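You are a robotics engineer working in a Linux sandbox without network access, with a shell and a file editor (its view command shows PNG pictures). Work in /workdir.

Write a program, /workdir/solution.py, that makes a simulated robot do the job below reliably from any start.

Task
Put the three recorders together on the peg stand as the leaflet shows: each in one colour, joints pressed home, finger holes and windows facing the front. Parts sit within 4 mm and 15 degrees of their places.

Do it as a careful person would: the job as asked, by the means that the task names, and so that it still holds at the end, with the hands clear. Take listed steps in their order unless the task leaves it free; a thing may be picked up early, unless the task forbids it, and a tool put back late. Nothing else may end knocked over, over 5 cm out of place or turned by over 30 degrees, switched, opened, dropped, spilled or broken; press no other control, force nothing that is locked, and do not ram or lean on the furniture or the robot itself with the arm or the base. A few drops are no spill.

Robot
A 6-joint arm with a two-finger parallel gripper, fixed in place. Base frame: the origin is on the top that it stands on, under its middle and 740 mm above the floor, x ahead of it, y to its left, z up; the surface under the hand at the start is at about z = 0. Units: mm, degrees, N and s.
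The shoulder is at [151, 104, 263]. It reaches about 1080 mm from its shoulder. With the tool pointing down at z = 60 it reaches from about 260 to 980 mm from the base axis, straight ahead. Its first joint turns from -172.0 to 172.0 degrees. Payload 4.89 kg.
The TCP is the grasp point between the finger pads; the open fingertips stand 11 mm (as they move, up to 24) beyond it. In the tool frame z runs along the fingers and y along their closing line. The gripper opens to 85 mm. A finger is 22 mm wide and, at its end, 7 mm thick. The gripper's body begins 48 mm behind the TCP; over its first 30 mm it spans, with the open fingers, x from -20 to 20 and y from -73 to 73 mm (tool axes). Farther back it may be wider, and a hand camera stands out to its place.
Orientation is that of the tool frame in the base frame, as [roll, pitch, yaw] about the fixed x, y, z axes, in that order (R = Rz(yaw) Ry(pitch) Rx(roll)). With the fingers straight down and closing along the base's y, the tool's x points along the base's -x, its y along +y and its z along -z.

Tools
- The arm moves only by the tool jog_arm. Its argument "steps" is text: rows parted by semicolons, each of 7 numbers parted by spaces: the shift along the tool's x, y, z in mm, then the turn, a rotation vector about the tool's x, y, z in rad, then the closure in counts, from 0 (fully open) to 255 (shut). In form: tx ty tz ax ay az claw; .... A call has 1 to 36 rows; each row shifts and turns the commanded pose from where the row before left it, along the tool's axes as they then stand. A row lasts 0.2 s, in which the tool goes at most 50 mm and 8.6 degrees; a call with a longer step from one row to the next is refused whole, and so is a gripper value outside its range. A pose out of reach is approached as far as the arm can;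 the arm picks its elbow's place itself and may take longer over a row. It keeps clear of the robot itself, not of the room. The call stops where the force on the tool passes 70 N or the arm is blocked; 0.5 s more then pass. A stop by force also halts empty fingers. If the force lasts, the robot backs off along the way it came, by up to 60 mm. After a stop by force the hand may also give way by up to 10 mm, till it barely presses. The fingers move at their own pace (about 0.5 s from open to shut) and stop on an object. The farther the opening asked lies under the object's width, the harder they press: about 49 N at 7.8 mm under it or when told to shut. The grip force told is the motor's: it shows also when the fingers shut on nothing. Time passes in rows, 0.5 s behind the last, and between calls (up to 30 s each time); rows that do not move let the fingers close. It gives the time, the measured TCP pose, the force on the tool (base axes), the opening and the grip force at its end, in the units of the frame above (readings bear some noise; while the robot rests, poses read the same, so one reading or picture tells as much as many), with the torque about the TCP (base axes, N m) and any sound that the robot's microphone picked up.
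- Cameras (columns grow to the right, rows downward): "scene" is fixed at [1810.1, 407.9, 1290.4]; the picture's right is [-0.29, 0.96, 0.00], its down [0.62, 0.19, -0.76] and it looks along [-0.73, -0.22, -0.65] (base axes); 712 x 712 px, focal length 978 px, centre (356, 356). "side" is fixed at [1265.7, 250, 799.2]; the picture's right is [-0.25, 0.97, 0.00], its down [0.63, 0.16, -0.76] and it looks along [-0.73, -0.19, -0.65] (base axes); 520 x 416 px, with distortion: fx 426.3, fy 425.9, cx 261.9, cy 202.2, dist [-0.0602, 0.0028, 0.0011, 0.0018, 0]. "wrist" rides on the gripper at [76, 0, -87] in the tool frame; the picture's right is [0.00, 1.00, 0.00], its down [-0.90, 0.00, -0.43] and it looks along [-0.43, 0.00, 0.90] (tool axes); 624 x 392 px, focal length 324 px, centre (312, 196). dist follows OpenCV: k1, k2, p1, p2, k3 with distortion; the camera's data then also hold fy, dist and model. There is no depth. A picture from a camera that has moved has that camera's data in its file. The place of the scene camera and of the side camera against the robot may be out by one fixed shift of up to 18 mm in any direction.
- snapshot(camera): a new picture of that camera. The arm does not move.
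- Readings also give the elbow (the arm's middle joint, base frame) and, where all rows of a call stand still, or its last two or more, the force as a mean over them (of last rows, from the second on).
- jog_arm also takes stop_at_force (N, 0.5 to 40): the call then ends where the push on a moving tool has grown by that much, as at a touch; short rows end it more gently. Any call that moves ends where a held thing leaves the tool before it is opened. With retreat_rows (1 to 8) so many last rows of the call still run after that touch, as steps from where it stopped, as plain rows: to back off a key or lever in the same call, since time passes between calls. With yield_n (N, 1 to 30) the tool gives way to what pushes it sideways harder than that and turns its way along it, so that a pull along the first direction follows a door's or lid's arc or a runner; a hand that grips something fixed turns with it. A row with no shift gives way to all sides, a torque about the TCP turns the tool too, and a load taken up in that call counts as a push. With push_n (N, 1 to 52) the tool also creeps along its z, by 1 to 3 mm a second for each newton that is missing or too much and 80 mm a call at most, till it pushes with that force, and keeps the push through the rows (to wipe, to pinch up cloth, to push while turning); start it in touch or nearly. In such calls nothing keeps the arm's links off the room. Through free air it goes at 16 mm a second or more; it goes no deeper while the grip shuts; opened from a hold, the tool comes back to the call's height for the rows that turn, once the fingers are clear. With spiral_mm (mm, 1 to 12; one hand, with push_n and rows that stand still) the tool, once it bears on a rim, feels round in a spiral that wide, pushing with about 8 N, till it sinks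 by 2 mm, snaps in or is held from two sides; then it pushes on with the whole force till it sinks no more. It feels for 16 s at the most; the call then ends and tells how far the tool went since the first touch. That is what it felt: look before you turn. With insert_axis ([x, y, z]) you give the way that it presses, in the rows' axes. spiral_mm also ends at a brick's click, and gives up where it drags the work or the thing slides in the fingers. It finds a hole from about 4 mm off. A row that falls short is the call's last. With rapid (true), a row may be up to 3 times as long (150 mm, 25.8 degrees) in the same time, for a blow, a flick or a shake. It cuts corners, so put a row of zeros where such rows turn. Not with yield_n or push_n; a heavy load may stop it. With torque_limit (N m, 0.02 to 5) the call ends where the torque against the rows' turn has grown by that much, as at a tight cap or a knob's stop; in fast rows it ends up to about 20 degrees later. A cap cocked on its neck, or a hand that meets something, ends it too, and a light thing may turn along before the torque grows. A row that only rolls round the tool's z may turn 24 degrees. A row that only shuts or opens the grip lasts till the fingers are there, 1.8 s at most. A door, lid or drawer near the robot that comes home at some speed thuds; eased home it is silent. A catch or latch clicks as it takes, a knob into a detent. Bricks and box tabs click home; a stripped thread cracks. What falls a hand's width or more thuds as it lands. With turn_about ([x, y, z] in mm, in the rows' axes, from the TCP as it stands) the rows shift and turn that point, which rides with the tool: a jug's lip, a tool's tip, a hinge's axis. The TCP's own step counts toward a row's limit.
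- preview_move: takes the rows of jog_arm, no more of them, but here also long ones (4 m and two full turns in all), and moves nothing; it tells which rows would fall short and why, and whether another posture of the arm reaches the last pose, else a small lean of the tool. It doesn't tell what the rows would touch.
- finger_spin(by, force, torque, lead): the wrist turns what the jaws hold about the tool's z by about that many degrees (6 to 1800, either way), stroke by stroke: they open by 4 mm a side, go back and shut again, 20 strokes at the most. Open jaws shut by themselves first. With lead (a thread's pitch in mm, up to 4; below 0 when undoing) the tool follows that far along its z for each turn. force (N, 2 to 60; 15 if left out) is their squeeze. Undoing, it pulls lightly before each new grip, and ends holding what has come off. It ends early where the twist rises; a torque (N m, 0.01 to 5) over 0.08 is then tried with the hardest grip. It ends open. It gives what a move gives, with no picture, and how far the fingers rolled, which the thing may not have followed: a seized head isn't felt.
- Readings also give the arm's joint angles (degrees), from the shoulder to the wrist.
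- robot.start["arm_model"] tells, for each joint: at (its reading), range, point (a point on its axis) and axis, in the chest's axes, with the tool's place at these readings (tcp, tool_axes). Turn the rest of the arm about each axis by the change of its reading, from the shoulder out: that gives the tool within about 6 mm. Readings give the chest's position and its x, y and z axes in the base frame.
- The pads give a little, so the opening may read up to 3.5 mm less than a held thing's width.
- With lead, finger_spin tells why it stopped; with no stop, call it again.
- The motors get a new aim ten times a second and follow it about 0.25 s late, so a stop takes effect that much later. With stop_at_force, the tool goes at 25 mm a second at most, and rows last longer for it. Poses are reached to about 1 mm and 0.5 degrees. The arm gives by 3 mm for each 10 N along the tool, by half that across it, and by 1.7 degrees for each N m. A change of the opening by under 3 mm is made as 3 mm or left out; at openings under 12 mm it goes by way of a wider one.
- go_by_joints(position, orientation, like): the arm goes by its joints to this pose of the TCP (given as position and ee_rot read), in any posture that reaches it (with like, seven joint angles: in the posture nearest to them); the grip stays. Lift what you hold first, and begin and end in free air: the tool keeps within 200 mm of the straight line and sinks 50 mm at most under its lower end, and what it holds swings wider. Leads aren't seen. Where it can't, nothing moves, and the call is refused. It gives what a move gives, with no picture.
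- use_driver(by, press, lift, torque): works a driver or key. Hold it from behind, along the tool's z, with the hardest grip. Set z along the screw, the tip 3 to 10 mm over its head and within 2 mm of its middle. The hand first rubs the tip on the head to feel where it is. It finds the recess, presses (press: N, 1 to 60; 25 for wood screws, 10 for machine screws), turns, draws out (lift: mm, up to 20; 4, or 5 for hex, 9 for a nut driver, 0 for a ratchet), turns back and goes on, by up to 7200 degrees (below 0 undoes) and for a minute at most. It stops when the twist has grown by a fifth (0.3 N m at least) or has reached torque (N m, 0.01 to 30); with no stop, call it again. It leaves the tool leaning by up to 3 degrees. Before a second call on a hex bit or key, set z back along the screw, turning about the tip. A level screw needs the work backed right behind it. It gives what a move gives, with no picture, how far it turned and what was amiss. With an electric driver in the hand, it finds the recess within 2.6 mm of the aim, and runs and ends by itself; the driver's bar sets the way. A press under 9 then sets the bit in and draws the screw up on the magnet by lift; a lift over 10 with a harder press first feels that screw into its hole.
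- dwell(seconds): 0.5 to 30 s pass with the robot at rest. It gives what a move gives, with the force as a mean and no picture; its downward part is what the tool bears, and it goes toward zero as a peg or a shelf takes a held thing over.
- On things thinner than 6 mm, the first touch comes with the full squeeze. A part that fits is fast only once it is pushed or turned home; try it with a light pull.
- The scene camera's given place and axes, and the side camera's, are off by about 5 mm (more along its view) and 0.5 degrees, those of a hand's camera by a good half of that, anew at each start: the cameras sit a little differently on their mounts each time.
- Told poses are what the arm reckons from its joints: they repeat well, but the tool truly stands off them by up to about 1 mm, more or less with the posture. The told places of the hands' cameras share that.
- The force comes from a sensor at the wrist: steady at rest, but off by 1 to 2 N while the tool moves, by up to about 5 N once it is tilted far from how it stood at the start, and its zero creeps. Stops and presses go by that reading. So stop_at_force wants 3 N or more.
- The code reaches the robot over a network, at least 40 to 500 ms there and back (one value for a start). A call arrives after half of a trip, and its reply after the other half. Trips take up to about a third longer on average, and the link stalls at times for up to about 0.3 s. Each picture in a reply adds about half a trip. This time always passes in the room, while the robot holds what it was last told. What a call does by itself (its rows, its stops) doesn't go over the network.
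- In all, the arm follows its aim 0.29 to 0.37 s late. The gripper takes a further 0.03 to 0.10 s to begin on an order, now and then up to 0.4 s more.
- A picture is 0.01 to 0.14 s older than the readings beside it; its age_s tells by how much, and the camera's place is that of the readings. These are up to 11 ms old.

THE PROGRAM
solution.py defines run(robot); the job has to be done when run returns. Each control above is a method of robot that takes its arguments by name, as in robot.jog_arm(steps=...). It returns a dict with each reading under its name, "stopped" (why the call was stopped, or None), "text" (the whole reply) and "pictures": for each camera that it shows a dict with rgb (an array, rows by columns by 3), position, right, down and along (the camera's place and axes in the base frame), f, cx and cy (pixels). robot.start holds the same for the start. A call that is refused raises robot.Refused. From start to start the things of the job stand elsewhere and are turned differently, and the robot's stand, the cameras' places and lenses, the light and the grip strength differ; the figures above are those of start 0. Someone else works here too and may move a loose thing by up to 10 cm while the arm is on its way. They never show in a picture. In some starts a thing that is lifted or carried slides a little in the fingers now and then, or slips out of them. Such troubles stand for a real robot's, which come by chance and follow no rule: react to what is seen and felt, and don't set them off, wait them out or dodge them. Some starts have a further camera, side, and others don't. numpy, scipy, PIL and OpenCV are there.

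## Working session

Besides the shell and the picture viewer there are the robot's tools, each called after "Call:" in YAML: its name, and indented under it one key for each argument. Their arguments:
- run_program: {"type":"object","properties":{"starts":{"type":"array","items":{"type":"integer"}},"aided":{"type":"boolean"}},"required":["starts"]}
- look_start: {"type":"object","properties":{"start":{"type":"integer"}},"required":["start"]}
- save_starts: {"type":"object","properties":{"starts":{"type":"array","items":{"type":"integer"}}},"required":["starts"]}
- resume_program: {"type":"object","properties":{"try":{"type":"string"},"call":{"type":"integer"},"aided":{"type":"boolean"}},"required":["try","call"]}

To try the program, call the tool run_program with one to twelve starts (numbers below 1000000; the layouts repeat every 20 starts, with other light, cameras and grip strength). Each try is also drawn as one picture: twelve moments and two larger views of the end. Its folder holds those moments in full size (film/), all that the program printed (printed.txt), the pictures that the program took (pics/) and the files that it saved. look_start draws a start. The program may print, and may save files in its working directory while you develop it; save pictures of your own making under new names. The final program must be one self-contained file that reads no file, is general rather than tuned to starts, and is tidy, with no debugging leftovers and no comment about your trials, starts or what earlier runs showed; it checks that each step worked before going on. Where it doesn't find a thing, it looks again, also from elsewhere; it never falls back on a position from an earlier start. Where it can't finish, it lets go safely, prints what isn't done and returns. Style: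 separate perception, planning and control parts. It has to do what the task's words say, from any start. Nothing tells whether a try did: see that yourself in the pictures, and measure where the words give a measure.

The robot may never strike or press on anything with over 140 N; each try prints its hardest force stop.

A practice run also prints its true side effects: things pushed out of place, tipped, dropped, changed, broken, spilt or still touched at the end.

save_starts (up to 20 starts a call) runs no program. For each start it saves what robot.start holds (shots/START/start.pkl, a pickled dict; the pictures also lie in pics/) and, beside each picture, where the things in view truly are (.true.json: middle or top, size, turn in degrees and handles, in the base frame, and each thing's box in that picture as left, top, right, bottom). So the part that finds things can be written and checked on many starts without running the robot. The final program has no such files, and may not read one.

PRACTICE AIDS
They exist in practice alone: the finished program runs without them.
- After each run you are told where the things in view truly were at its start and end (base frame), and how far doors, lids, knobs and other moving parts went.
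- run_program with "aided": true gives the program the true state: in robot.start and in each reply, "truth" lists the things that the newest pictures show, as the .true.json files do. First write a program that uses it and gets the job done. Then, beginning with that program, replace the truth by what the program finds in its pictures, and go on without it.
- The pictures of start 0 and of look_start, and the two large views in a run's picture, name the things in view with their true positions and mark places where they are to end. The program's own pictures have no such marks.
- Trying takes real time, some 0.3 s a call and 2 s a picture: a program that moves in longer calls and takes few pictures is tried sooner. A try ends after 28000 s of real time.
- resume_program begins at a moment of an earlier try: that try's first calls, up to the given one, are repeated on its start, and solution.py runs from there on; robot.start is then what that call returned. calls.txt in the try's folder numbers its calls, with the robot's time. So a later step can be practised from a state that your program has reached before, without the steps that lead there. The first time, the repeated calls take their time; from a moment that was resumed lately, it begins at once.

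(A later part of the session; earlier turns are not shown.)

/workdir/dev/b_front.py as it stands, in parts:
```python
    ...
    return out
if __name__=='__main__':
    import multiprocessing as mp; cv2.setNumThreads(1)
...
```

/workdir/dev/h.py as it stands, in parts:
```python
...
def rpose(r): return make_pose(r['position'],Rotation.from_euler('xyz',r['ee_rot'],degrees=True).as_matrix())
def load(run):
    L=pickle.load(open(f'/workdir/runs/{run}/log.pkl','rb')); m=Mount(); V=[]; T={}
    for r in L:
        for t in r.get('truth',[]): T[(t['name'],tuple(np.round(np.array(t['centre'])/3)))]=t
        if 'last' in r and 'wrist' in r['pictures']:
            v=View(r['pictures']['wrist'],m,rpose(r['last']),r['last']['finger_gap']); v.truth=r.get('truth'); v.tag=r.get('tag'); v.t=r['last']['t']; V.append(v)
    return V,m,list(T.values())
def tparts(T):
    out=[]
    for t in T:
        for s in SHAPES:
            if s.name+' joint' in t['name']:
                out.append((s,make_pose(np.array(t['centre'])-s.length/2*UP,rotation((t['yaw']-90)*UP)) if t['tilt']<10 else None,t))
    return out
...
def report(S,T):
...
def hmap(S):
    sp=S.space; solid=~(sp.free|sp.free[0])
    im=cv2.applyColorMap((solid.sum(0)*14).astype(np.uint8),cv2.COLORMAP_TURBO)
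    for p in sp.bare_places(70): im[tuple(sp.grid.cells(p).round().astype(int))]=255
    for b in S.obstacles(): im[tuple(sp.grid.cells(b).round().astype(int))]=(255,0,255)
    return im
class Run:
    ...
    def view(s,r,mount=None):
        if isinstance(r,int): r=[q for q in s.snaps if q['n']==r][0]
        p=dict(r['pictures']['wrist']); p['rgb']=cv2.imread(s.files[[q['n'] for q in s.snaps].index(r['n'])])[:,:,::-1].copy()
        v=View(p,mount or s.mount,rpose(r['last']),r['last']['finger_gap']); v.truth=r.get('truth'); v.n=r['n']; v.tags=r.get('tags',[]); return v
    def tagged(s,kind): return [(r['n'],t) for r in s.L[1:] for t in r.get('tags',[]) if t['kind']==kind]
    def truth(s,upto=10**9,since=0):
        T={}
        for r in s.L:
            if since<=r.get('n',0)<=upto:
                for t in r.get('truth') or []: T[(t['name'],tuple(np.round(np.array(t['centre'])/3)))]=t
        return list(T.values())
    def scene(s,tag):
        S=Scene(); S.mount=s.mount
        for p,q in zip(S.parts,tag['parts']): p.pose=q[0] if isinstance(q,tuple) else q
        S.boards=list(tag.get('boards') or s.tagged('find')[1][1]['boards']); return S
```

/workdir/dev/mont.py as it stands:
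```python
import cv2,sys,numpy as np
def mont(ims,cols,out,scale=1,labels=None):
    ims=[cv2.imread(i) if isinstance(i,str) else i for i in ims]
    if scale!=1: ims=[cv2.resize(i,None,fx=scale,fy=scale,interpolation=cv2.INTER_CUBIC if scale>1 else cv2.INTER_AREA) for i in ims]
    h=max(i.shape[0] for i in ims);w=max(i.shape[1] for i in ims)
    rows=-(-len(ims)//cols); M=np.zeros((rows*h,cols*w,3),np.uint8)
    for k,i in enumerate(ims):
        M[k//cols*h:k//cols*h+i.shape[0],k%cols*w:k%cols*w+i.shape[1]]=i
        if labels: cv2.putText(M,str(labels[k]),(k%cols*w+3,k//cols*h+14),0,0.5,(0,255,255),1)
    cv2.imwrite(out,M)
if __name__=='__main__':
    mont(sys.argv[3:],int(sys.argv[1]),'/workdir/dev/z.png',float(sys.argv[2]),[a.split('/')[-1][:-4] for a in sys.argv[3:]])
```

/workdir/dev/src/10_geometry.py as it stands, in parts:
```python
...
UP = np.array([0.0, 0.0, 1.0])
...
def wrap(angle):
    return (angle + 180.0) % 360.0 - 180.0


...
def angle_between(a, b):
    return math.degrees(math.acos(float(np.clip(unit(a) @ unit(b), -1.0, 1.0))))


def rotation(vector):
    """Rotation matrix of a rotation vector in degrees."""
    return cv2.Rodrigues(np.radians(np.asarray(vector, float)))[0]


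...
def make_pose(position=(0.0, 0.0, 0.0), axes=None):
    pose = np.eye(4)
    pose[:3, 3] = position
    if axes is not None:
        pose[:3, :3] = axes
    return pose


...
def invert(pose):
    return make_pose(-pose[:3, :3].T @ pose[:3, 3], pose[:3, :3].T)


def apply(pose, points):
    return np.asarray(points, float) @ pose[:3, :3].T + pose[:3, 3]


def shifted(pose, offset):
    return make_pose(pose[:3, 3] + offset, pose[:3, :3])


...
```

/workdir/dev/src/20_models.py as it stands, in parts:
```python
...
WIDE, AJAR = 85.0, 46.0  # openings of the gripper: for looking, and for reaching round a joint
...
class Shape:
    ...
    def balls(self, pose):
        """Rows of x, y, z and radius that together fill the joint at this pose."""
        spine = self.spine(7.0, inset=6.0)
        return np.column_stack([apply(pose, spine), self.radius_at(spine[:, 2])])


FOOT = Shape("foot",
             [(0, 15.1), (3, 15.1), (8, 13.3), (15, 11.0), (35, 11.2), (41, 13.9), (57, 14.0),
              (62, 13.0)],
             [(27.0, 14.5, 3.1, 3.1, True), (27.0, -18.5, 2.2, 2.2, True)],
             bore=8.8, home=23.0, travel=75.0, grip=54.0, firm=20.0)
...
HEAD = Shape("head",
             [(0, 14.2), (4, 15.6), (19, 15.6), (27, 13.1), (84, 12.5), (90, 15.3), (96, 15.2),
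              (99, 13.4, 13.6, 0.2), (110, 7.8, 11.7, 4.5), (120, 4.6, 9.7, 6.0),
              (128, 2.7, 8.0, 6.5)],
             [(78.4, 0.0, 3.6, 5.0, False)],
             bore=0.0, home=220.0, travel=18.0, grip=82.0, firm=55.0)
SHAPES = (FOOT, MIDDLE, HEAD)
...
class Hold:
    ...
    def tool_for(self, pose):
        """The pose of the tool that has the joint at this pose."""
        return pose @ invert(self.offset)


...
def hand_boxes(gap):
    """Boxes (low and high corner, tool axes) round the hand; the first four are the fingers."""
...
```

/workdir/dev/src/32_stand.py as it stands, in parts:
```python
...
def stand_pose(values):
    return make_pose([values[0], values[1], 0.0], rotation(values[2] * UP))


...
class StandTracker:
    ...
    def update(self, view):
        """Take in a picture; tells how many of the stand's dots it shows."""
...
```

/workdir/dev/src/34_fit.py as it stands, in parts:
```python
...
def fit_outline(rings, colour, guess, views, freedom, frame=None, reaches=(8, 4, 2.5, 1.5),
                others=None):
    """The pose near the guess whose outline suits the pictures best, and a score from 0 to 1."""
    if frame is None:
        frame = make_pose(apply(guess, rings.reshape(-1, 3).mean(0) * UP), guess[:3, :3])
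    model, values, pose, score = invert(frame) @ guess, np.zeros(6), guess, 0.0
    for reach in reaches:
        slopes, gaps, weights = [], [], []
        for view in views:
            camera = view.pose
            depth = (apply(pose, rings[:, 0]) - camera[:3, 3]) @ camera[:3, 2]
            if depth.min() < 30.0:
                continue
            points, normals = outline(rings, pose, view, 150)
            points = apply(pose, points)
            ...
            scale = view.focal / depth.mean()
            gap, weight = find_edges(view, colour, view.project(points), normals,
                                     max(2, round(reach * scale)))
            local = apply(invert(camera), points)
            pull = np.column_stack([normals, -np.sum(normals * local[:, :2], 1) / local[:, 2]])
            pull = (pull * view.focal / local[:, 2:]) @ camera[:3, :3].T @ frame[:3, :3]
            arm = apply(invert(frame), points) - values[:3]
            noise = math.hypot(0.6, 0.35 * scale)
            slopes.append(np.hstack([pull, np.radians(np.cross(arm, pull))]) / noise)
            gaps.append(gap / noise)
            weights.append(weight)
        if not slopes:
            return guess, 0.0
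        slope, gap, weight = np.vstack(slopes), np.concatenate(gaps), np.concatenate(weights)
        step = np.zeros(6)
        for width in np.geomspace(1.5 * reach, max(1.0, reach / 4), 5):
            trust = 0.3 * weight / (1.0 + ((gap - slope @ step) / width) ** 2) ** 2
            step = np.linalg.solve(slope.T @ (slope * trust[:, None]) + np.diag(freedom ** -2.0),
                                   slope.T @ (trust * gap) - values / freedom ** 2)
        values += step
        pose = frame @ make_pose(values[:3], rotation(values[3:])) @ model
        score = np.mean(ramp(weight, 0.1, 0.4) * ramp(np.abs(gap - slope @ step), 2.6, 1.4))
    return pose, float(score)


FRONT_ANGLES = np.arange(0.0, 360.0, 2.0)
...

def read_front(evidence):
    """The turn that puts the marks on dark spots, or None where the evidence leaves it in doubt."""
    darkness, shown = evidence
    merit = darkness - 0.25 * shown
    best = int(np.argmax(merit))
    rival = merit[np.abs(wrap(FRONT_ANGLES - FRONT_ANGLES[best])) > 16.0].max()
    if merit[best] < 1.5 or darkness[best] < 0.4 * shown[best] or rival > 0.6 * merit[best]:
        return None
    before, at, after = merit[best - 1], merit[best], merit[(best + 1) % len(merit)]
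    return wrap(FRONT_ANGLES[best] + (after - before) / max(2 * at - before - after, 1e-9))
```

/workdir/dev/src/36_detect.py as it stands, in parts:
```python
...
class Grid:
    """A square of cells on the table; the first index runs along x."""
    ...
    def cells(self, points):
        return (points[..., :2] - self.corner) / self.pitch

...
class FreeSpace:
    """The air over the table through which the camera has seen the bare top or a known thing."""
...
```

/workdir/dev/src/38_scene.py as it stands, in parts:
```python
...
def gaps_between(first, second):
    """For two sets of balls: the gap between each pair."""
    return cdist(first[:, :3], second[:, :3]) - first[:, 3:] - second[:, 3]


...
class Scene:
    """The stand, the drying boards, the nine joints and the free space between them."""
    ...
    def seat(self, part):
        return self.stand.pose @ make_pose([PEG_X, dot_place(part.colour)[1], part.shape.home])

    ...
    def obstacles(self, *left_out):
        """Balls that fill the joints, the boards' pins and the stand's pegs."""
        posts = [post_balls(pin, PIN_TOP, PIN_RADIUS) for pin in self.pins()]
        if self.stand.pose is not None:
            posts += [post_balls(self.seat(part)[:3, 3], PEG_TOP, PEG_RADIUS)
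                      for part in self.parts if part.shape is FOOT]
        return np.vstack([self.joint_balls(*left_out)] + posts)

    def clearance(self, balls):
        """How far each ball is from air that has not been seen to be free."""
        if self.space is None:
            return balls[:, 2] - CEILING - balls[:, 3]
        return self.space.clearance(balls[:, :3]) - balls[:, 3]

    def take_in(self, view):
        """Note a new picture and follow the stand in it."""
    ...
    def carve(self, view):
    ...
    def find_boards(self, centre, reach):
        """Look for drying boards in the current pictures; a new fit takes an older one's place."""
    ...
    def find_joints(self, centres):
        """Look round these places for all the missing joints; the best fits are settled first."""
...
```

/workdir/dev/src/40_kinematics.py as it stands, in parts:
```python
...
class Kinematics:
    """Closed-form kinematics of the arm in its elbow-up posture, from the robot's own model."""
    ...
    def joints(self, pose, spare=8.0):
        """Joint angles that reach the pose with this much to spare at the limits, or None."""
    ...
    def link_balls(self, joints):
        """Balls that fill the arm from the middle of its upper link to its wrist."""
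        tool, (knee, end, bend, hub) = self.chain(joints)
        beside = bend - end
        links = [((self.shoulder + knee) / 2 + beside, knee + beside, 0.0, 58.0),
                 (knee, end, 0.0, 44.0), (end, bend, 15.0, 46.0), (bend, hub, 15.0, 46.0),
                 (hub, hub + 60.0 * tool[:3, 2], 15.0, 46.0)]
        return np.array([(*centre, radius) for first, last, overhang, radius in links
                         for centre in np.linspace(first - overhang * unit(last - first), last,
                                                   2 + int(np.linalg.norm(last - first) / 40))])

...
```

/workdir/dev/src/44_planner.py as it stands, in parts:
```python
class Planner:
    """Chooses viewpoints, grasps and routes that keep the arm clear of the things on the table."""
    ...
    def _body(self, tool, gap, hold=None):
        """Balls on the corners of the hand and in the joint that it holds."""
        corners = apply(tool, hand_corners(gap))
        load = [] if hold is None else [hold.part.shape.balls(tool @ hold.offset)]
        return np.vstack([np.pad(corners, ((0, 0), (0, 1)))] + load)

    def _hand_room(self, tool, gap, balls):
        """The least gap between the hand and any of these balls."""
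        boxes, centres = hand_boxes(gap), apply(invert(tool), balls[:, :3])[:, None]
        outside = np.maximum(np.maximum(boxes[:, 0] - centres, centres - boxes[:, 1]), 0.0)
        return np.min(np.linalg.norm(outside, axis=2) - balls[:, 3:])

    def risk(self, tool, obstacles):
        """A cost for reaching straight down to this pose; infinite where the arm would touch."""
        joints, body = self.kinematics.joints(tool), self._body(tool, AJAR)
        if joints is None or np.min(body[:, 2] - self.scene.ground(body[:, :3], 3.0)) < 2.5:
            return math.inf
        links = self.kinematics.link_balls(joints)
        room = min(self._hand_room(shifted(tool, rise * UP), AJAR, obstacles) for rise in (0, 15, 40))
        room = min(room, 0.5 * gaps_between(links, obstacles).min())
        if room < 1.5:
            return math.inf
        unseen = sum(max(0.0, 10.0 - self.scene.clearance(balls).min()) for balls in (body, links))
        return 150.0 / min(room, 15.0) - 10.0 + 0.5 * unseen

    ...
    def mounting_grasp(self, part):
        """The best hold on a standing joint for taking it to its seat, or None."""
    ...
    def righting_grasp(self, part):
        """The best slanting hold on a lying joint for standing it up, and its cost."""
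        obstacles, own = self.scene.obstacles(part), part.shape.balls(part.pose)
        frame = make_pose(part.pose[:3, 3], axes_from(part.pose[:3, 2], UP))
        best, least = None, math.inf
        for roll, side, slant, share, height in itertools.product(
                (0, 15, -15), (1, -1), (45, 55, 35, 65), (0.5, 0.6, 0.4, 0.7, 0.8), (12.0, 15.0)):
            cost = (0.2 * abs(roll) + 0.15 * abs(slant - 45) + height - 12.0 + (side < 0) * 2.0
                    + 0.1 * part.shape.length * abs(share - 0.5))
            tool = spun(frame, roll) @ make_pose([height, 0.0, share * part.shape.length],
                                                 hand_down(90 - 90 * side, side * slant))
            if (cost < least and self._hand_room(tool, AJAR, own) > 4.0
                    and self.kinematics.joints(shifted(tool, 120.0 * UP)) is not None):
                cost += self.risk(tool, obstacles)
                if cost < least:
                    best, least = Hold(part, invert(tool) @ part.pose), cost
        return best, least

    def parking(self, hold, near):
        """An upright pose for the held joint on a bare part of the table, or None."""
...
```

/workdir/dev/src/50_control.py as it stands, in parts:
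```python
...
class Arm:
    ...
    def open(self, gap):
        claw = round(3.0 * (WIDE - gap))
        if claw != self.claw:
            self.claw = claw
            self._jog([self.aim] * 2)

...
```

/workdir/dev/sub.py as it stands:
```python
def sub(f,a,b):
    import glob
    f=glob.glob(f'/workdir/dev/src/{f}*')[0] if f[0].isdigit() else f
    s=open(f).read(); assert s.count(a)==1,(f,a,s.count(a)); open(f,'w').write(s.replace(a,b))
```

View /workdir/dev/z.png

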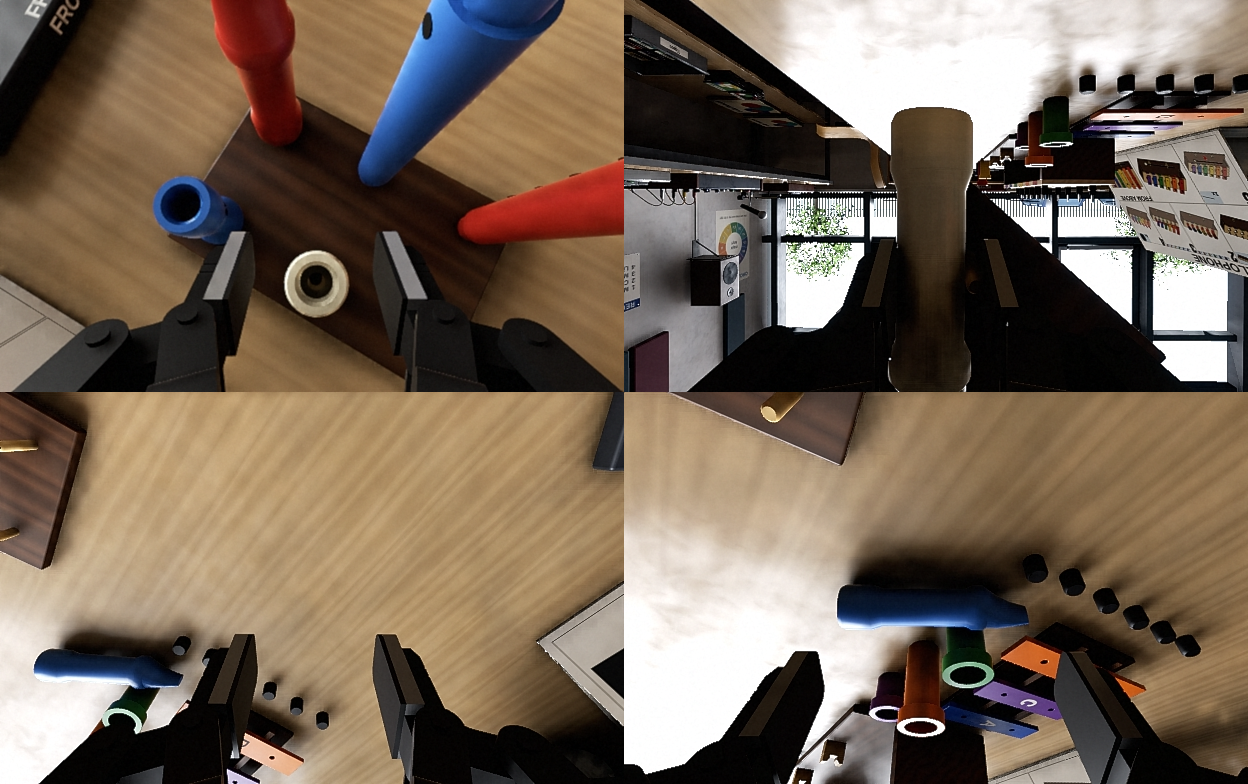

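```bash
cd /workdir; python - <<'E'
exec(open('/workdir/dev/h.py').read())
R=Run('011_start11'); last=None
for r in R.L[1:]:
    t=[(t['centre'],t['tilt']) for t in r.get('truth') or [] if 'head' in t['name'] and t['centre'][1]>100]
    if t and t!=last and r['call']=='snapshot': print(r['n'],r['last']['t'],t); last=t
for r in R.L[1:]:
    if 227<r['n']<241 and 'position' in r: print(r['n'],r['position'],r['joint angles'],r.get('heard'))
R=Run('011_start4')
print({t['name']:(t['centre'],t['size'],t['yaw']) for t in R.truth() if t['size'][2]>150 and 'joint' not in t['name']})
import os
mont(['runs/011_start4/pics/000_scene.png','runs/011_start4/film/'+sorted(os.listdir('runs/011_start4/film'))[6]],2,'dev/z.png',1); print(sorted(os.listdir('runs/011_start4/film')))
E
```

```text
2 6.0 [([500.0, 230.0, 26.0], 87), ([401.0, 231.0, 76.0], 0)]
52 142.4 [([501.0, 231.0, 26.0], 86), ([401.0, 231.0, 76.0], 0)]
172 386.4 [([501.0, 231.0, 26.0], 86), ([401.0, 230.0, 76.0], 0)]
233 525.6 [([538.0, 343.0, 142.0], 1), ([540.0, 294.0, 221.0], 109)]
241 547.4 [([536.0, 338.0, 64.0], 0), ([295.0, 440.0, 16.0], 90)]
283 634.4 [([295.0, 440.0, 16.0], 90)]
228 [501.5, 232.3, 42.1] [20.7, 33.8, 0.0, 131.6, 181.4, 107.4, -144.7] None
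229 [502.0, 232.6, 43.8] [20.4, 33.5, 0.0, 131.7, 181.5, 106.8, -144.8] None
230 [502.2, 232.7, 86.0] [20.6, 26.4, 0.0, 131.6, 173.9, 107.3, -144.7] None
231 [545.7, 328.6, 177.0] [3.4, 39.6, 0.0, 86.2, 71.5, 46.7, -153.6] None
232 [545.9, 329.5, 142.4] [3.4, 42.5, 0.0, 87.1, 75.4, 46.7, -153.5] None
234 [545.7, 329.9, 77.3] [3.5, 48.4, 0.0, 87.9, 82.1, 46.7, -153.5] None
235 [546.0, 327.9, 79.0] [3.3, 48.3, 0.0, 87.9, 81.9, 46.8, -153.6] None
236 [546.1, 327.4, 64.6] [3.2, 49.7, 0.0, 87.8, 83.2, 46.8, -153.7] None
237 [546.1, 327.3, 64.5] [3.2, 50.0, 0.0, 87.5, 82.5, 46.8, -153.9] None
238 [546.8, 327.0, 164.1] [3.2, 40.9, 0.0, 86.2, 72.2, 46.8, -153.9] None
239 [810.7, 45.4, 190.3] [-6.2, 54.9, 0.0, 43.2, 76.9, 92.0, 46.8] None
240 [884.5, -76.7, 185.1] [-9.5, 61.7, 0.0, 33.5, 85.8, 107.7, 117.8] None
{'leaflet': ([162.0, -525.0, 133.0], [420.0, 193.0, 265.0], 86.0), 'patch chart': ([-42.0, -490.0, 170.0], [420.0, 193.0, 340.0], -91.0)}
['00_0s.png', '01_34s.png', '02_70s.png', '03_134s.png', '04_171s.png', '05_218s.png', '06_288s.png', '07_369s.png', '08_476s.png', '09_652s.png', '10_806s.png', '11_955s.png']
```

View /workdir/dev/z.png

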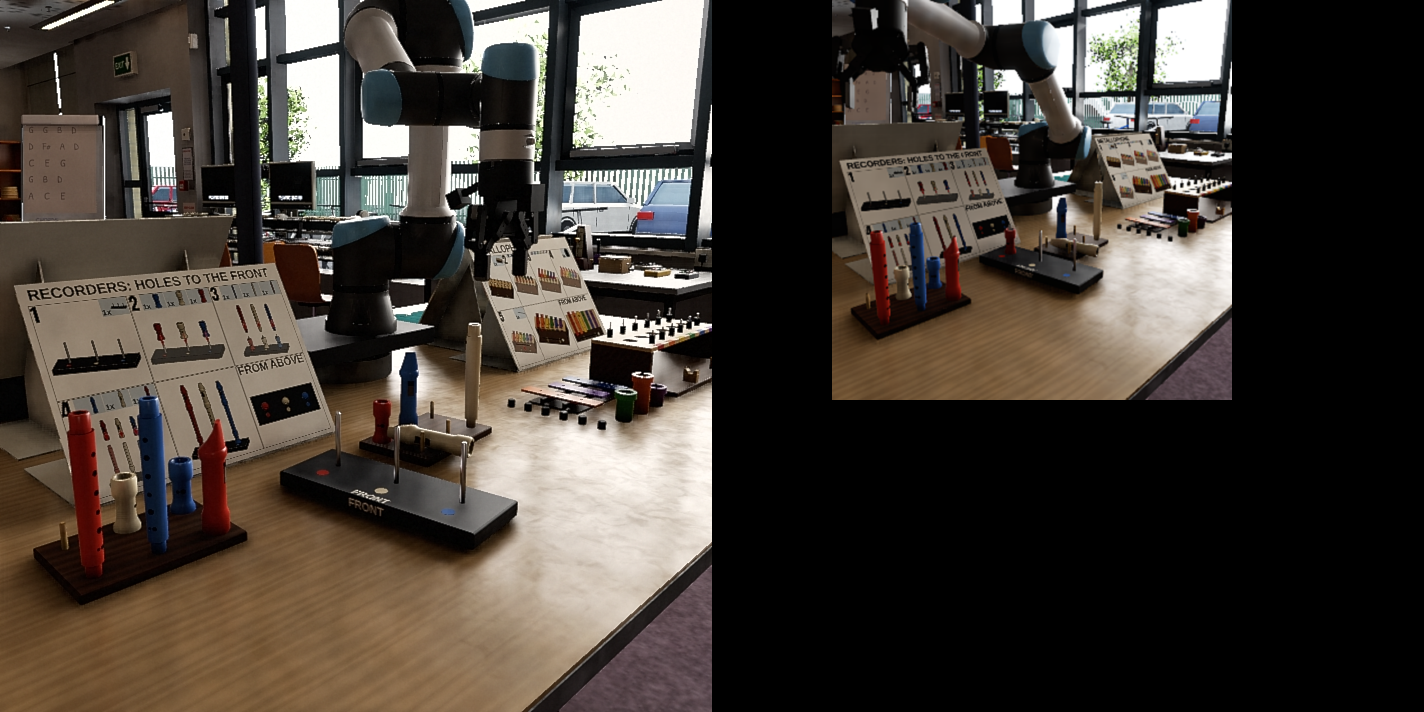

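```bash
cd /workdir; python - <<'E'
exec(open('/workdir/dev/h.py').read())
R=Run('011_start11'); H=make_pose([401,230,12])
for r in R.L[1:]:
    if 218<r['n']<233 and 'position' in r: 
        T=rpose(r); print(r['n'],r['t'],r['force'],r['ft_torque'],apply(invert(T)@H,[[0,0,128],[0,0,93]]).ravel().round(),round(Planner._hand_room(None,T,r['finger_gap'],HEAD.balls(H)),1),[(t['centre'],t['tilt']) for t in r.get('truth') or [] if 'head' in t['name'] and t['centre'][1]>100])
print(apply(invert(T),[540,294,221]))
import os; F=sorted(os.listdir('runs/011_start11/film')); print(F)
mont([R.view(221).rgb[:,:,::-1],R.view(223).rgb[:,:,::-1],cv2.convertScaleAbs(R.view(233).rgb[:,:,::-1],alpha=3),'runs/011_start11/film/'+F[9]],2,'dev/z.png',1)
E
```

```text
219 495.1 [-1.0, 0.2, 0.2] [-0.04, -0.12, 0.0] [ 11. 126.  32.   6. 134.  66.] 79.6 [([501.0, 231.0, 26.0], 86), ([401.0, 230.0, 76.0], 0)]
220 498.7 [-1.0, -0.1, 0.4] [-0.01, -0.11, 0.01] [-106.   32.    4. -118.   32.   37.] 86.1 [([501.0, 231.0, 26.0], 86), ([401.0, 230.0, 76.0], 0)]
222 500.8 [-0.6, -0.4, 0.4] [0.01, -0.06, 0.05] [-69.  33. -85. -82.  33. -53.] 16.2 [([501.0, 231.0, 26.0], 86), ([401.0, 230.0, 76.0], 0)]
224 502.3 [-1.1, -0.8, 0.0] [0.05, -0.14, 0.07] [-69.  37. -84. -83.  35. -51.] 18.8 [([501.0, 231.0, 26.0], 86), ([401.0, 230.0, 76.0], 0)]
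225 503.4 [-0.7, -0.5, 0.1] [0.02, -0.08, 0.04] [-69.  36. -83. -82.  33. -51.] 17.7 [([501.0, 231.0, 26.0], 86), ([401.0, 230.0, 76.0], 0)]
226 504.6 [-0.5, -0.5, 0.6] [0.04, -0.02, 0.04] [-68.  36. -84. -82.  33. -51.] 17.1 [([501.0, 231.0, 26.0], 86), ([401.0, 230.0, 76.0], 0)]
227 505.8 [-1.0, -0.7, 0.3] [0.07, -0.11, 0.07] [-68.  37. -84. -81.  34. -52.] 17.7 [([501.0, 231.0, 26.0], 86), ([401.0, 230.0, 76.0], 0)]
228 508.4 [-0.4, -0.2, 0.3] [-0.02, -0.04, 0.03] [ -50.   40. -125.  -64.   38.  -93.] 8.2 [([501.0, 231.0, 26.0], 86), ([401.0, 230.0, 76.0], 0)]
229 514.4 [-0.2, -0.2, 4.2] [0.25, -0.21, 0.04] [ -51.   40. -123.  -65.   38.  -91.] 8.6 [([503.0, 235.0, 28.0], 87), ([405.0, 235.0, 80.0], 2)]
230 516.2 [-0.7, -0.2, -4.2] [-0.1, -0.34, 0.02] [-68.  38. -85. -81.  35. -52.] 18.1 [([503.0, 235.0, 70.0], 87), ([401.0, 240.0, 112.0], 6)]
231 524.4 [1.9, 3.0, -0.2] [-0.54, -0.25, 0.4] [ 21. 172.  43.  53. 172.  58.] 127.0 [([538.0, 342.0, 177.0], 1), ([540.0, 293.0, 256.0], 109)]
232 525.6 [2.0, 2.8, -0.2] [-0.52, -0.23, 0.39] [-10. 173.  28.  22. 173.  43.] 120.0 [([538.0, 343.0, 142.0], 1), ([540.0, 294.0, 221.0], 109)]
[-61.93  29.16 -52.8 ]
['00_0s.png', '01_28s.png', '02_59s.png', '03_117s.png', '04_148s.png', '05_186s.png', '06_237s.png', '07_297s.png', '08_370s.png', '09_524s.png', '10_647s.png', '11_784s.png']
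```

View /workdir/dev/z.png

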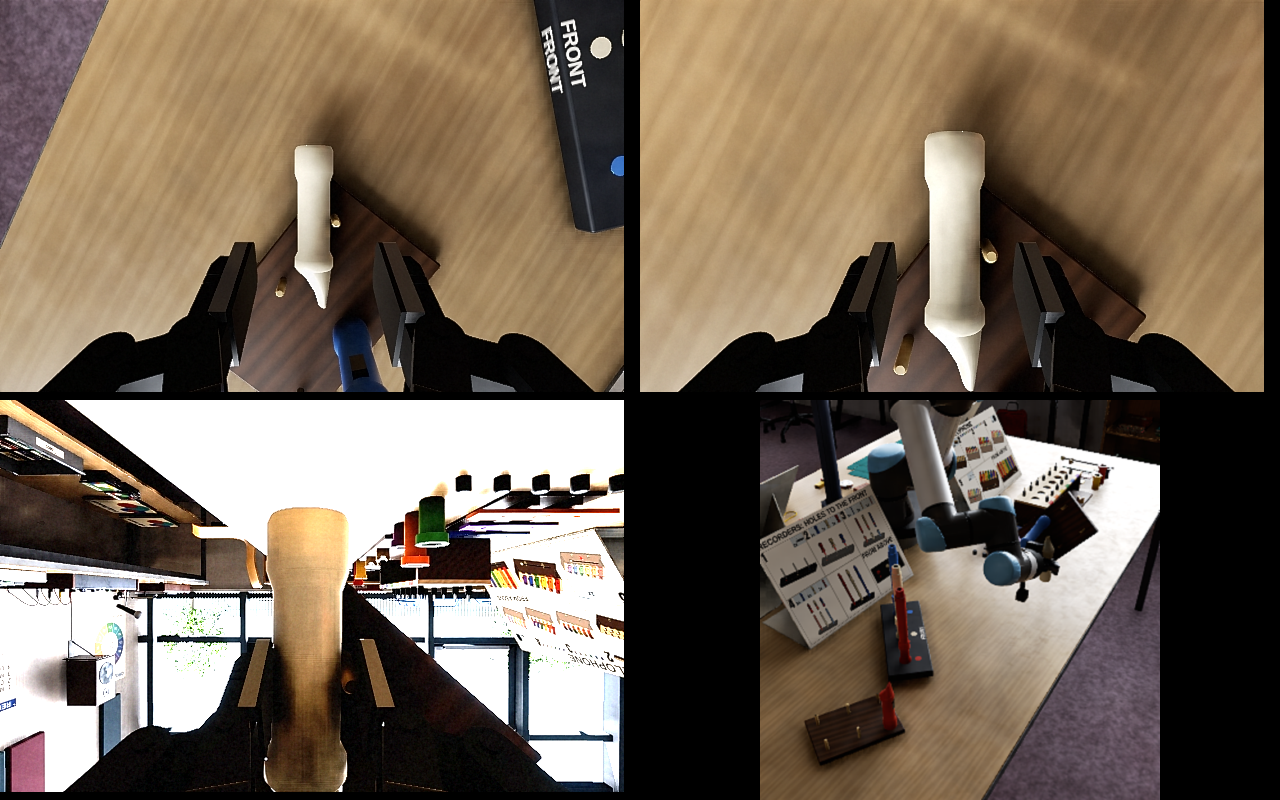

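```bash
cd /workdir
python - <<'E'
exec(open('/workdir/dev/sub.py').read())
s=open('dev/src/34_fit.py').read()
a=s.index('def read_front')
s=s[:a]+'''def front_merit(evidence):
    darkness, shown = evidence + np.zeros((2, len(FRONT_ANGLES)))
    return darkness / np.sqrt(np.abs(shown) + 2.0)


def read_front(evidence):
    """The turn that puts the marks on dark spots, or None where the evidence leaves it in doubt."""
    merit = front_merit(evidence)
    best = int(np.argmax(merit))
    rival = merit[np.abs(wrap(FRONT_ANGLES - FRONT_ANGLES[best])) > 22.0].max()
    if merit[best] < 2.0 or rival > 0.75 * merit[best]:
        return None
    before, at, after = merit[best - 1], merit[best], merit[(best + 1) % len(merit)]
    return wrap(FRONT_ANGLES[best] + (after - before) / max(2 * at - before - after, 1e-9))


'''
open('dev/src/34_fit.py','w').write(s)
# bloom parameter
sub('34','''    model, values, pose, score = invert(frame) @ guess, np.zeros(6), guess, 0.0
''','''    freedom = np.append(freedom, 0.5)  # by so many pixels blur may swell the outline
    model, values, pose, score = invert(frame) @ guess, np.zeros(7), guess, 0.0
''')
sub('34','''            slopes.append(np.hstack([pull, np.radians(np.cross(arm, pull))]) / noise)''','''            swell = np.ones((len(points), 1))
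            slopes.append(np.hstack([pull, np.radians(np.cross(arm, pull)), swell]) / noise)''')
sub('34','step = np.zeros(6)','step = np.zeros(7)')
sub('34','rotation(values[3:])) @ model','rotation(values[3:6])) @ model')
sub('40','''knee + beside, 0.0, 58.0),
                 (knee, end, 0.0, 44.0), (end, bend, 15.0, 46.0), (bend, hub, 15.0, 46.0),
                 (hub, hub + 60.0 * tool[:3, 2], 15.0, 46.0)]''','''knee + beside, 0.0, 60.0),
                 (knee, end, 0.0, 50.0), (end, bend, 15.0, 58.0), (bend, hub, 10.0, 52.0),
                 (hub, hub + 50.0 * tool[:3, 2], 10.0, 50.0)]''')
sub('44','''    def _hand_room(self, tool, gap, balls):
        """The least gap between the hand and any of these balls."""
        boxes, centres = hand_boxes(gap), apply(invert(tool), balls[:, :3])[:, None]
''','''    def _hand_room(self, tool, boxes, balls):
        """The least gap between boxes that ride with the tool and any of these balls."""
        centres = apply(invert(tool), balls[:, :3])[:, None]
''')
sub('44','''        room = min(self._hand_room(shifted(tool, rise * UP), AJAR, obstacles) for rise in (0, 15, 40))
''','''        swept = np.vstack([hand_boxes(AJAR), hand_boxes(34.0)[:4], hand_boxes(24.0)[:4]])
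        room = min(self._hand_room(shifted(tool, rise * UP), swept, obstacles) for rise in (0, 15, 40))
''')
sub('44','self._hand_room(tool, AJAR, own)','self._hand_room(tool, hand_boxes(AJAR), own)')
E
cat > dev/b_scene.py <<'E'
exec(open('/workdir/dev/h.py').read())
def one(name):
    R=Run(name); F=R.tagged('find'); old=name<'012'
    n=F[min(1,len(F)-1)][0] if old else F[0][0]
    S=Scene(); T=R.truth(n); V=[]
    for r in R.snaps:
        if r['n']<=n:
            v=R.view(r,S.mount); k=S.stand.pose is not None; S.take_in(v)
            if k: V.append(v)
    S.stand.pose=stand_pose(max(S.stand.stays,key=lambda s:len(s[1]))[0])
    S.find_boards(S.stand.pose[:3,3],620.); S.find_joints([b[:3,3] for b in S.boards])
    S.space=FreeSpace(S.stand.pose[:3,3],V[:5])
    for v in V: S.carve(v)
    rep=report(S,T)
    for p in S.parts:
        if p.pose is not None and p.upright:
            t=min([t for s,_,t in tparts(T) if s is p.shape],key=lambda t:np.linalg.norm(p.middle-t['centre'])); p.pose=make_pose(p.pose[:3,3],rotation((t['yaw']-90)*UP))
    pickle.dump((S.stand.pose,S.boards,[p.pose for p in S.parts],{k:v for k,v in S.space.__dict__.items() if k!='grid'},R.L[0],T),open(f'dev/sc_{int(name.split("start")[1])%20}.pkl','wb'))
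    return name+' '+rep
if __name__=='__main__':
    import multiprocessing as mp; cv2.setNumThreads(1)
    for l in mp.Pool(2).imap(one,[a.split('/')[-1] for a in sys.argv[1:]]): print(l)
E
cat >> dev/h.py <<'E'
def saved_scene(s):
    st,b,P,sp,start,T=pickle.load(open(f'/workdir/dev/sc_{s}.pkl','rb')); S=Scene(); S.stand.pose=st; S.boards=b
    for p,q in zip(S.parts,P): p.pose=q
    S.space=FreeSpace.__new__(FreeSpace); S.space.__dict__.update(sp); S.space.grid=Grid(st[:3,3],750.,10.)
    return S,Planner(Kinematics(start),S),T
E
export OMP_NUM_THREADS=1 OPENBLAS_NUM_THREADS=1; python dev/b_scene.py runs/010* runs/011*
python - <<'E'
exec(open('/workdir/dev/h.py').read())
L=(0,1,2,3,4,5,7,8,10,11,12,14); ims=[]
for s in L:
    S,P,T=saved_scene(s); im=hmap(S); im[tuple(S.space.grid.cells(P.kinematics.shoulder).round().astype(int))]=255; ims.append(im)
mont(ims,4,'dev/z.png',2.3,L)
E
```

```text
010_start0 rf 0.6 y1|if 0.2 y0|bf 0.9|rm 0.3 y-0|im 0.5 y2|bm 0.4 y0|rh 0.4 y2?|ih 0.4 y-2?|bh 1.0 y0|B 0.3/0.3|B 0.5/0.3
011_start1 rf 1.5|if 1.1 y1|bf 0.4|rm 1.0 y-0|im 1.0 y0|bm 1.3 y1|rh 1.0 y0|ihL 0.8|bh 1.0 y-2?|B 2.0/0.1|B 1.4/0.1
011_start10 rf 0.9|if 1.2|bf 1.1|rm 1.0|im 0.8|bm 0.9|rh 0.8 y11?|ihL 1.7|bhL 1.7|B 0.8/0.4|B 0.8/-0.3
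011_start11 rf 0.3|if 0.5|bf 0.4|rm 0.4 y-1|im 0.6 y1|bm 0.2 y1|rh 0.6 y2?|ihL 0.8|bh 1.0 y2|B 0.3/0.3|B 1.0/0.4
011_start12 rf 1.7|if 1.5|bf 0.7|rm 1.0|im 1.0|bm 1.6|rhL 1.6|ih 2.0 y-4?|bh 2.1 y-4|B 0.8/-0.5|B 1.0/-0.2
011_start14 rf 0.7|if 0.7|bf 0.8|rm 0.5|im 1.2|bm 0.6 y-1|rh 1.1 y11?|ih 1.0 y-4?|bhL 1.1|B 1.5/0.2|B 1.5/-0.1
011_start2 rf 0.4|if 0.2|bf 0.2|rm 1.0|im 0.7|bm 0.7|rh 0.9 y2?|ihL 0.8|bhL 1.7|B 0.4/-0.0|B 0.2/-0.2
011_start3 rf 0.5|if 0.7 y1|bf 0.8|rm 0.8 y-1|im 0.7 y2|bm 0.7 y0|rh 1.2 y-0|ihL 1.2|bh 1.1 y-1|B 0.8/0.0|B 0.7/0.3
011_start4 rf 0.7|if 0.2|bf 0.5|rm 0.8 y-1|im 0.9|bm 0.8|rh 0.9 y-1|ihL 0.7|bh 0.7 y-4?|B 0.7/0.0|B 0.3/-0.2
011_start5 rf 0.4|if 0.4|bf 0.7|rm 0.5|im 0.8 y1|bm 0.3 y-1|rh 0.5 y3?|ihL 0.6|bh 0.3 y0?|B 0.2/0.5|B 0.6/0.2
011_start7 rf 0.9|if 0.2|bf 0.7|rm 0.8|im 0.8|bm 0.2 y-1|rh 0.9 y-8?|ihL 1.1|bh 1.6 y9?|B 0.1/0.5|B 0.2/-0.4
011_start8 rf 0.3|if 0.8|bf 0.6|rm 0.3 y-1|im 0.8 y2|bm 0.8 y-0|rhL 0.6|ih 0.7 y-0?|bh 0.2 y-0|B 0.8/0.0|B 0.6/-0.4
011_start9 rf 1.8|if 1.2|bf 1.4|rm 1.8|im 0.7|bm MISSING|rhL 1.8|ihL 1.8|bh 0.8 y-4?|B 0.9/-0.0|B 0.4/0.1
```

View /workdir/dev/z.png

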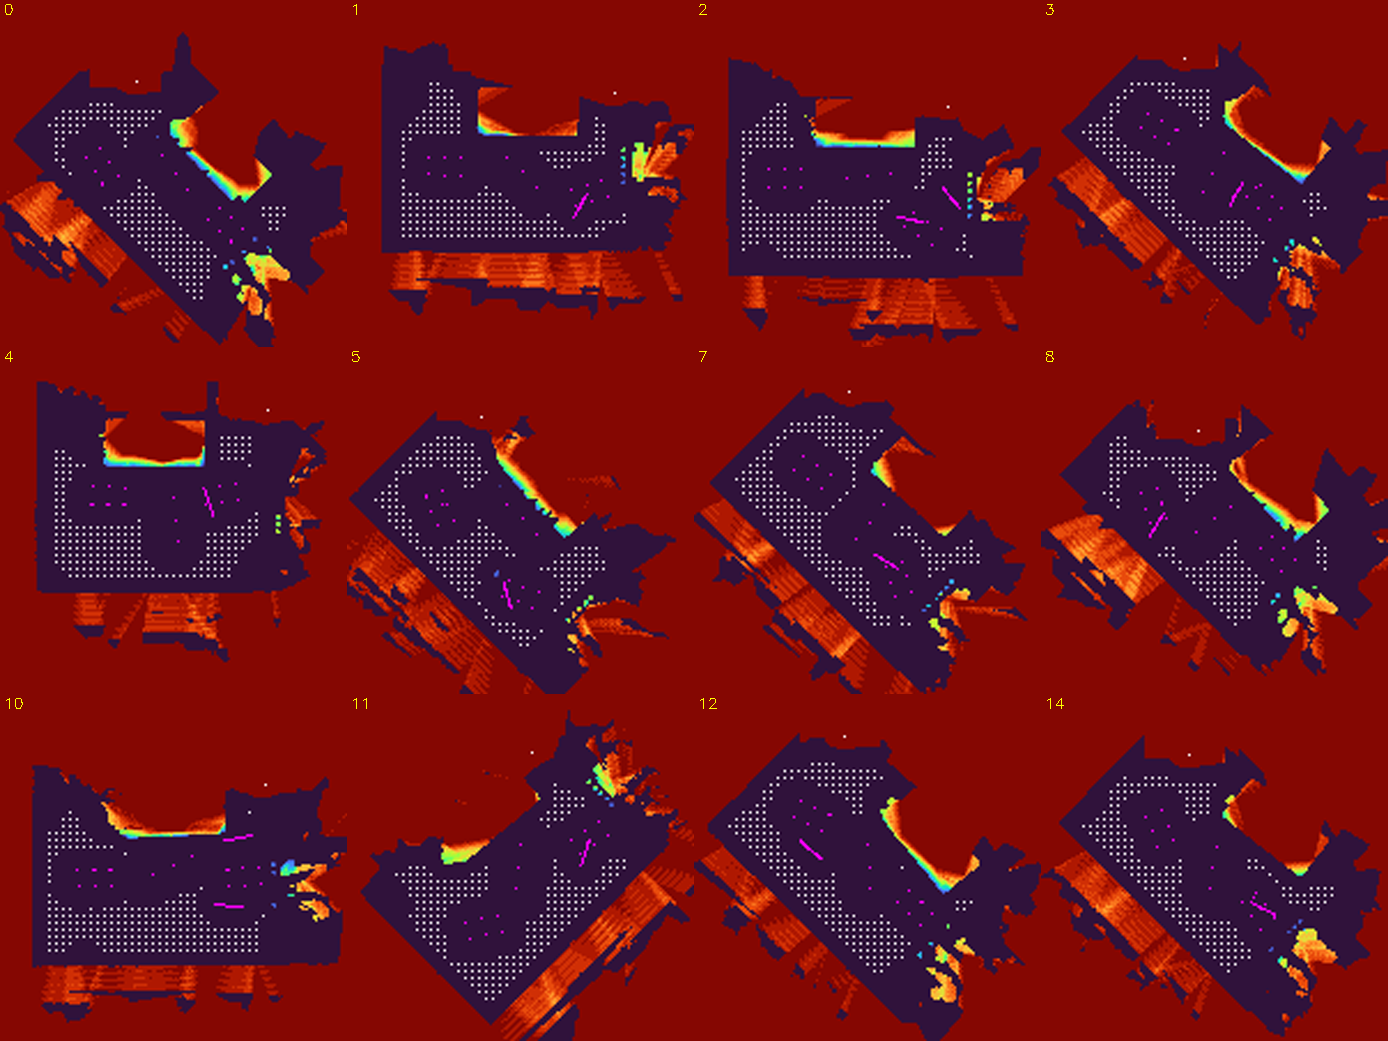

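```bash
cd /workdir; cat > dev/b_plan.py <<'E'
exec(open('/workdir/dev/h.py').read())
def cards(T):
    P=[]
    for t in T:
        if t['size'][0]>400 and t['size'][2]>200:
            h=t['size'][2]; p=make_pose([*t['centre'][:2],0],rotation(t['yaw']*UP))
            P.append(apply(p,[(x,-96.5+151.5*u,h*u) for x in np.linspace(-210,210,43) for u in np.linspace(0,1,30)]))
    return np.pad(np.vstack(P),((0,0),(0,1)))
def info(P,tool,obs,C):
    K=P.kinematics; q=K.joints(tool); L=K.link_balls(q); B=P._body(tool,AJAR)
    sw=np.vstack([hand_boxes(AJAR), hand_boxes(34.0)[:4], hand_boxes(24.0)[:4]])
    return f"room{P._hand_room(tool,sw,obs):.0f} link{gaps_between(L,obs).min():.0f} un{P.scene.clearance(B).min():.0f}/{P.scene.clearance(L).min():.0f} card{gaps_between(B,C).min():.0f}/{gaps_between(L,C).min():.0f}"
def one(s):
    S,P,T=saved_scene(s); C=cards(T); o=[]
    for sh in SHAPES:
        for p in S.parts:
            if p.pose is not None and not p.upright and sh is not FOOT:
                h,c=P.righting_grasp(p)
                if h is None: o.append(f'  R-{sh.name} {p} NONE'); continue
                t=h.tool_for(p.pose); o.append(f"  R-{sh.name} {p.colour} cost{c:.0f} tcp{invert(h.offset)[2,3]:.0f} tilt{angle_between(t[:3,2],-UP):.0f} camz{t[2,0]:.1f} roll{t[2,1]:.1f} "+info(P,t,S.obstacles(p),C))
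                if sh is HEAD:
                    p.pose=None; k=P.parking(h,t[:3,3]); o[-1]+=f" park {None if k is None else (k[:2,3].round(),info(P,h.tool_for(k),S.obstacles(),C))}"; p.pose=k
        for p in S.parts:
            if p.shape is sh and p.pose is not None and p.upright:
                h=P.mounting_grasp(p); obs=S.obstacles(p); seat=S.seat(p)
                obs=obs[(np.linalg.norm(obs[:,:2]-p.pose[:2,3],axis=1)>8)&(np.linalg.norm(obs[:,:2]-seat[:2,3],axis=1)>8)]
                if h is None: o.append(f'  {p} NONE')
                else:
                    t,u=h.tool_for(p.pose),h.tool_for(seat); r=P.risk(t,obs),P.risk(u,obs)
                    if max(r)>LIM or t[2,2]>-.9: o.append(f"  {p.colour[0]+sh.name[0]} lean{angle_between(t[:3,2],-UP):.0f} take {r[0]:.0f} {info(P,t,obs,C)}"+(f" | put {r[1]:.0f} {info(P,u,obs,C)}" if r[1]>5 else ''))
                p.pose,p.mounted=seat,True
    return f'== {s}\n'+'\n'.join(o)
LIM=8
if __name__=='__main__':
    import multiprocessing as mp; cv2.setNumThreads(1)
    for l in mp.Pool(2).imap(one,[int(a) for a in sys.argv[1:]]): print(l)
E
export OMP_NUM_THREADS=1 OPENBLAS_NUM_THREADS=1; python dev/b_plan.py 0 1 2 3 4 5 7 8 9 10 11 12 14
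```

```text
== 0

== 1
  rf lean36 take 0 room19 link130 un135/58 card209/239
  if lean24 take 55 room18 link95 un81/-101 card90/-33
  bf lean12 take 21 room15 link42 un92/-32 card124/94
  R-middle ivory head joint NONE
  rm lean12 take 12 room23 link92 un174/-13 card245/123
  R-head ivory head joint NONE
== 2
  rf lean36 take 13 room6 link17 un137/47 card253/267
  if lean24 take 17 room17 link78 un134/-24 card136/68
  bf lean36 take 41 room32 link130 un66/-71 card81/-31 | put 7 room27 link88 un92/-4 card120/91
  R-middle ivory cost12 tcp102 tilt22 camz0.4 roll-0.0 room10 link32 un122/42 card275/247
  R-middle blue cost21 tcp64 tilt46 camz0.7 roll0.0 room53 link109 un15/-31 card254/287
  rm lean0 take 18 room18 link108 un127/-26 card254/126
  R-head ivory cost12 tcp102 tilt22 camz0.4 roll-0.0 room10 link73 un122/42 card275/247 park (array([ 473., -232.]), 'room21 link97 un166/45 card229/261')
  R-head blue cost21 tcp64 tilt46 camz0.7 roll0.0 room53 link128 un15/-31 card254/287 park (array([593.,  68.]), 'room23 link32 un42/55 card330/243')
  ih lean36 take 0 room46 link36 un184/60 card209/209
== 3
  if lean12 take 17 room6 link33 un154/70 card224/224
  bf lean12 take 0 room15 link42 un151/70 card189/222 | put 17 room26 link146 un41/-24 card89/134
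  R-middle ivory head joint NONE
  R-head ivory head joint NONE
== 4
  rf lean36 take 4 room11 link107 un69/8 card86/155
  if lean0 take 46 room17 link53 un33/-81 card77/30
  bf lean12 take 32 room12 link42 un45/-49 card80/68
  R-middle ivory head joint NONE
  rm lean0 take 16 room13 link108 un135/-20 card182/126
  R-head ivory head joint NONE
== 5
  R-middle ivory head joint NONE
  im lean12 take 12 room69 link139 un104/-14 card311/81
  R-head ivory head joint NONE
== 7
  rf lean12 take 2 room12 link69 un122/12 card184/77 | put 12 room55 link128 un2/-6 card72/88
  R-middle ivory cost7 tcp102 tilt28 camz0.5 roll-0.0 room23 link63 un186/55 card207/115
  R-head ivory head joint NONE
== 8
  R-middle red head joint NONE
  R-head red head joint NONE
== 9
  rf lean36 take 0 room31 link133 un173/24 card177/156
  R-middle red cost7 tcp102 tilt47 camz0.7 roll0.3 room18 link121 un85/16 card335/164
  R-middle ivory cost40 tcp51 tilt25 camz0.4 roll0.0 room41 link91 un75/-61 card315/103
  R-head red cost7 tcp102 tilt47 camz0.7 roll0.3 room18 link111 un85/16 card335/164 park (array([646., -94.]), 'room54 link52 un73/58 card338/221')
  R-head ivory cost40 tcp51 tilt25 camz0.4 roll0.0 room41 link116 un75/-61 card315/103 park None
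== 10
  rf lean36 take 0 room35 link128 un108/16 card135/160
  if lean12 take 48 room6 link34 un142/-55 card162/107 | put 27 room22 link138 un63/-44 card130/108
  bf lean12 take 24 room14 link42 un101/-38 card144/115 | put 40 room26 link146 un24/-69 card94/72
  R-middle ivory head joint NONE
  R-middle blue head joint NONE
  rm lean12 take 20 room24 link92 un170/-29 card257/108
  bm lean0 take 10 room32 link145 un183/-10 card262/120
  R-head ivory cost1 tcp64 tilt45 camz0.7 roll0.0 room22 link80 un88/8 card263/209 park (array([ 663., -216.]), 'room133 link45 un101/76 card338/204')
  R-head blue head joint NONE
== 11
  if lean12 take 22 room6 link34 un194/-1 card236/154 | put 14 room22 link138 un89/-17 card157/133
  bf lean36 take 30 room8 link62 un186/-31 card213/117
  R-middle ivory head joint NONE
  rm lean0 take 17 room18 link108 un132/-23 card322/140
  R-head ivory head joint NONE
== 12
  R-middle red cost0 tcp64 tilt45 camz0.7 roll0.0 room42 link48 un184/80 card257/139
  R-head red cost0 tcp64 tilt45 camz0.7 roll0.0 room42 link39 un184/80 card257/139 park (array([ 629., -205.]), 'room45 link77 un133/85 card333/224')
  bh lean12 take 14 room52 link36 un37/-18 card87/35
== 14
  R-middle blue cost46 tcp102 tilt25 camz0.4 roll-0.0 room6 link68 un28/-31 card150/37
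  R-head blue cost44 tcp102 tilt25 camz0.4 roll-0.0 room6 link110 un28/-31 card150/37 park (array([636., -44.]), 'room64 link94 un46/18 card336/224')
```

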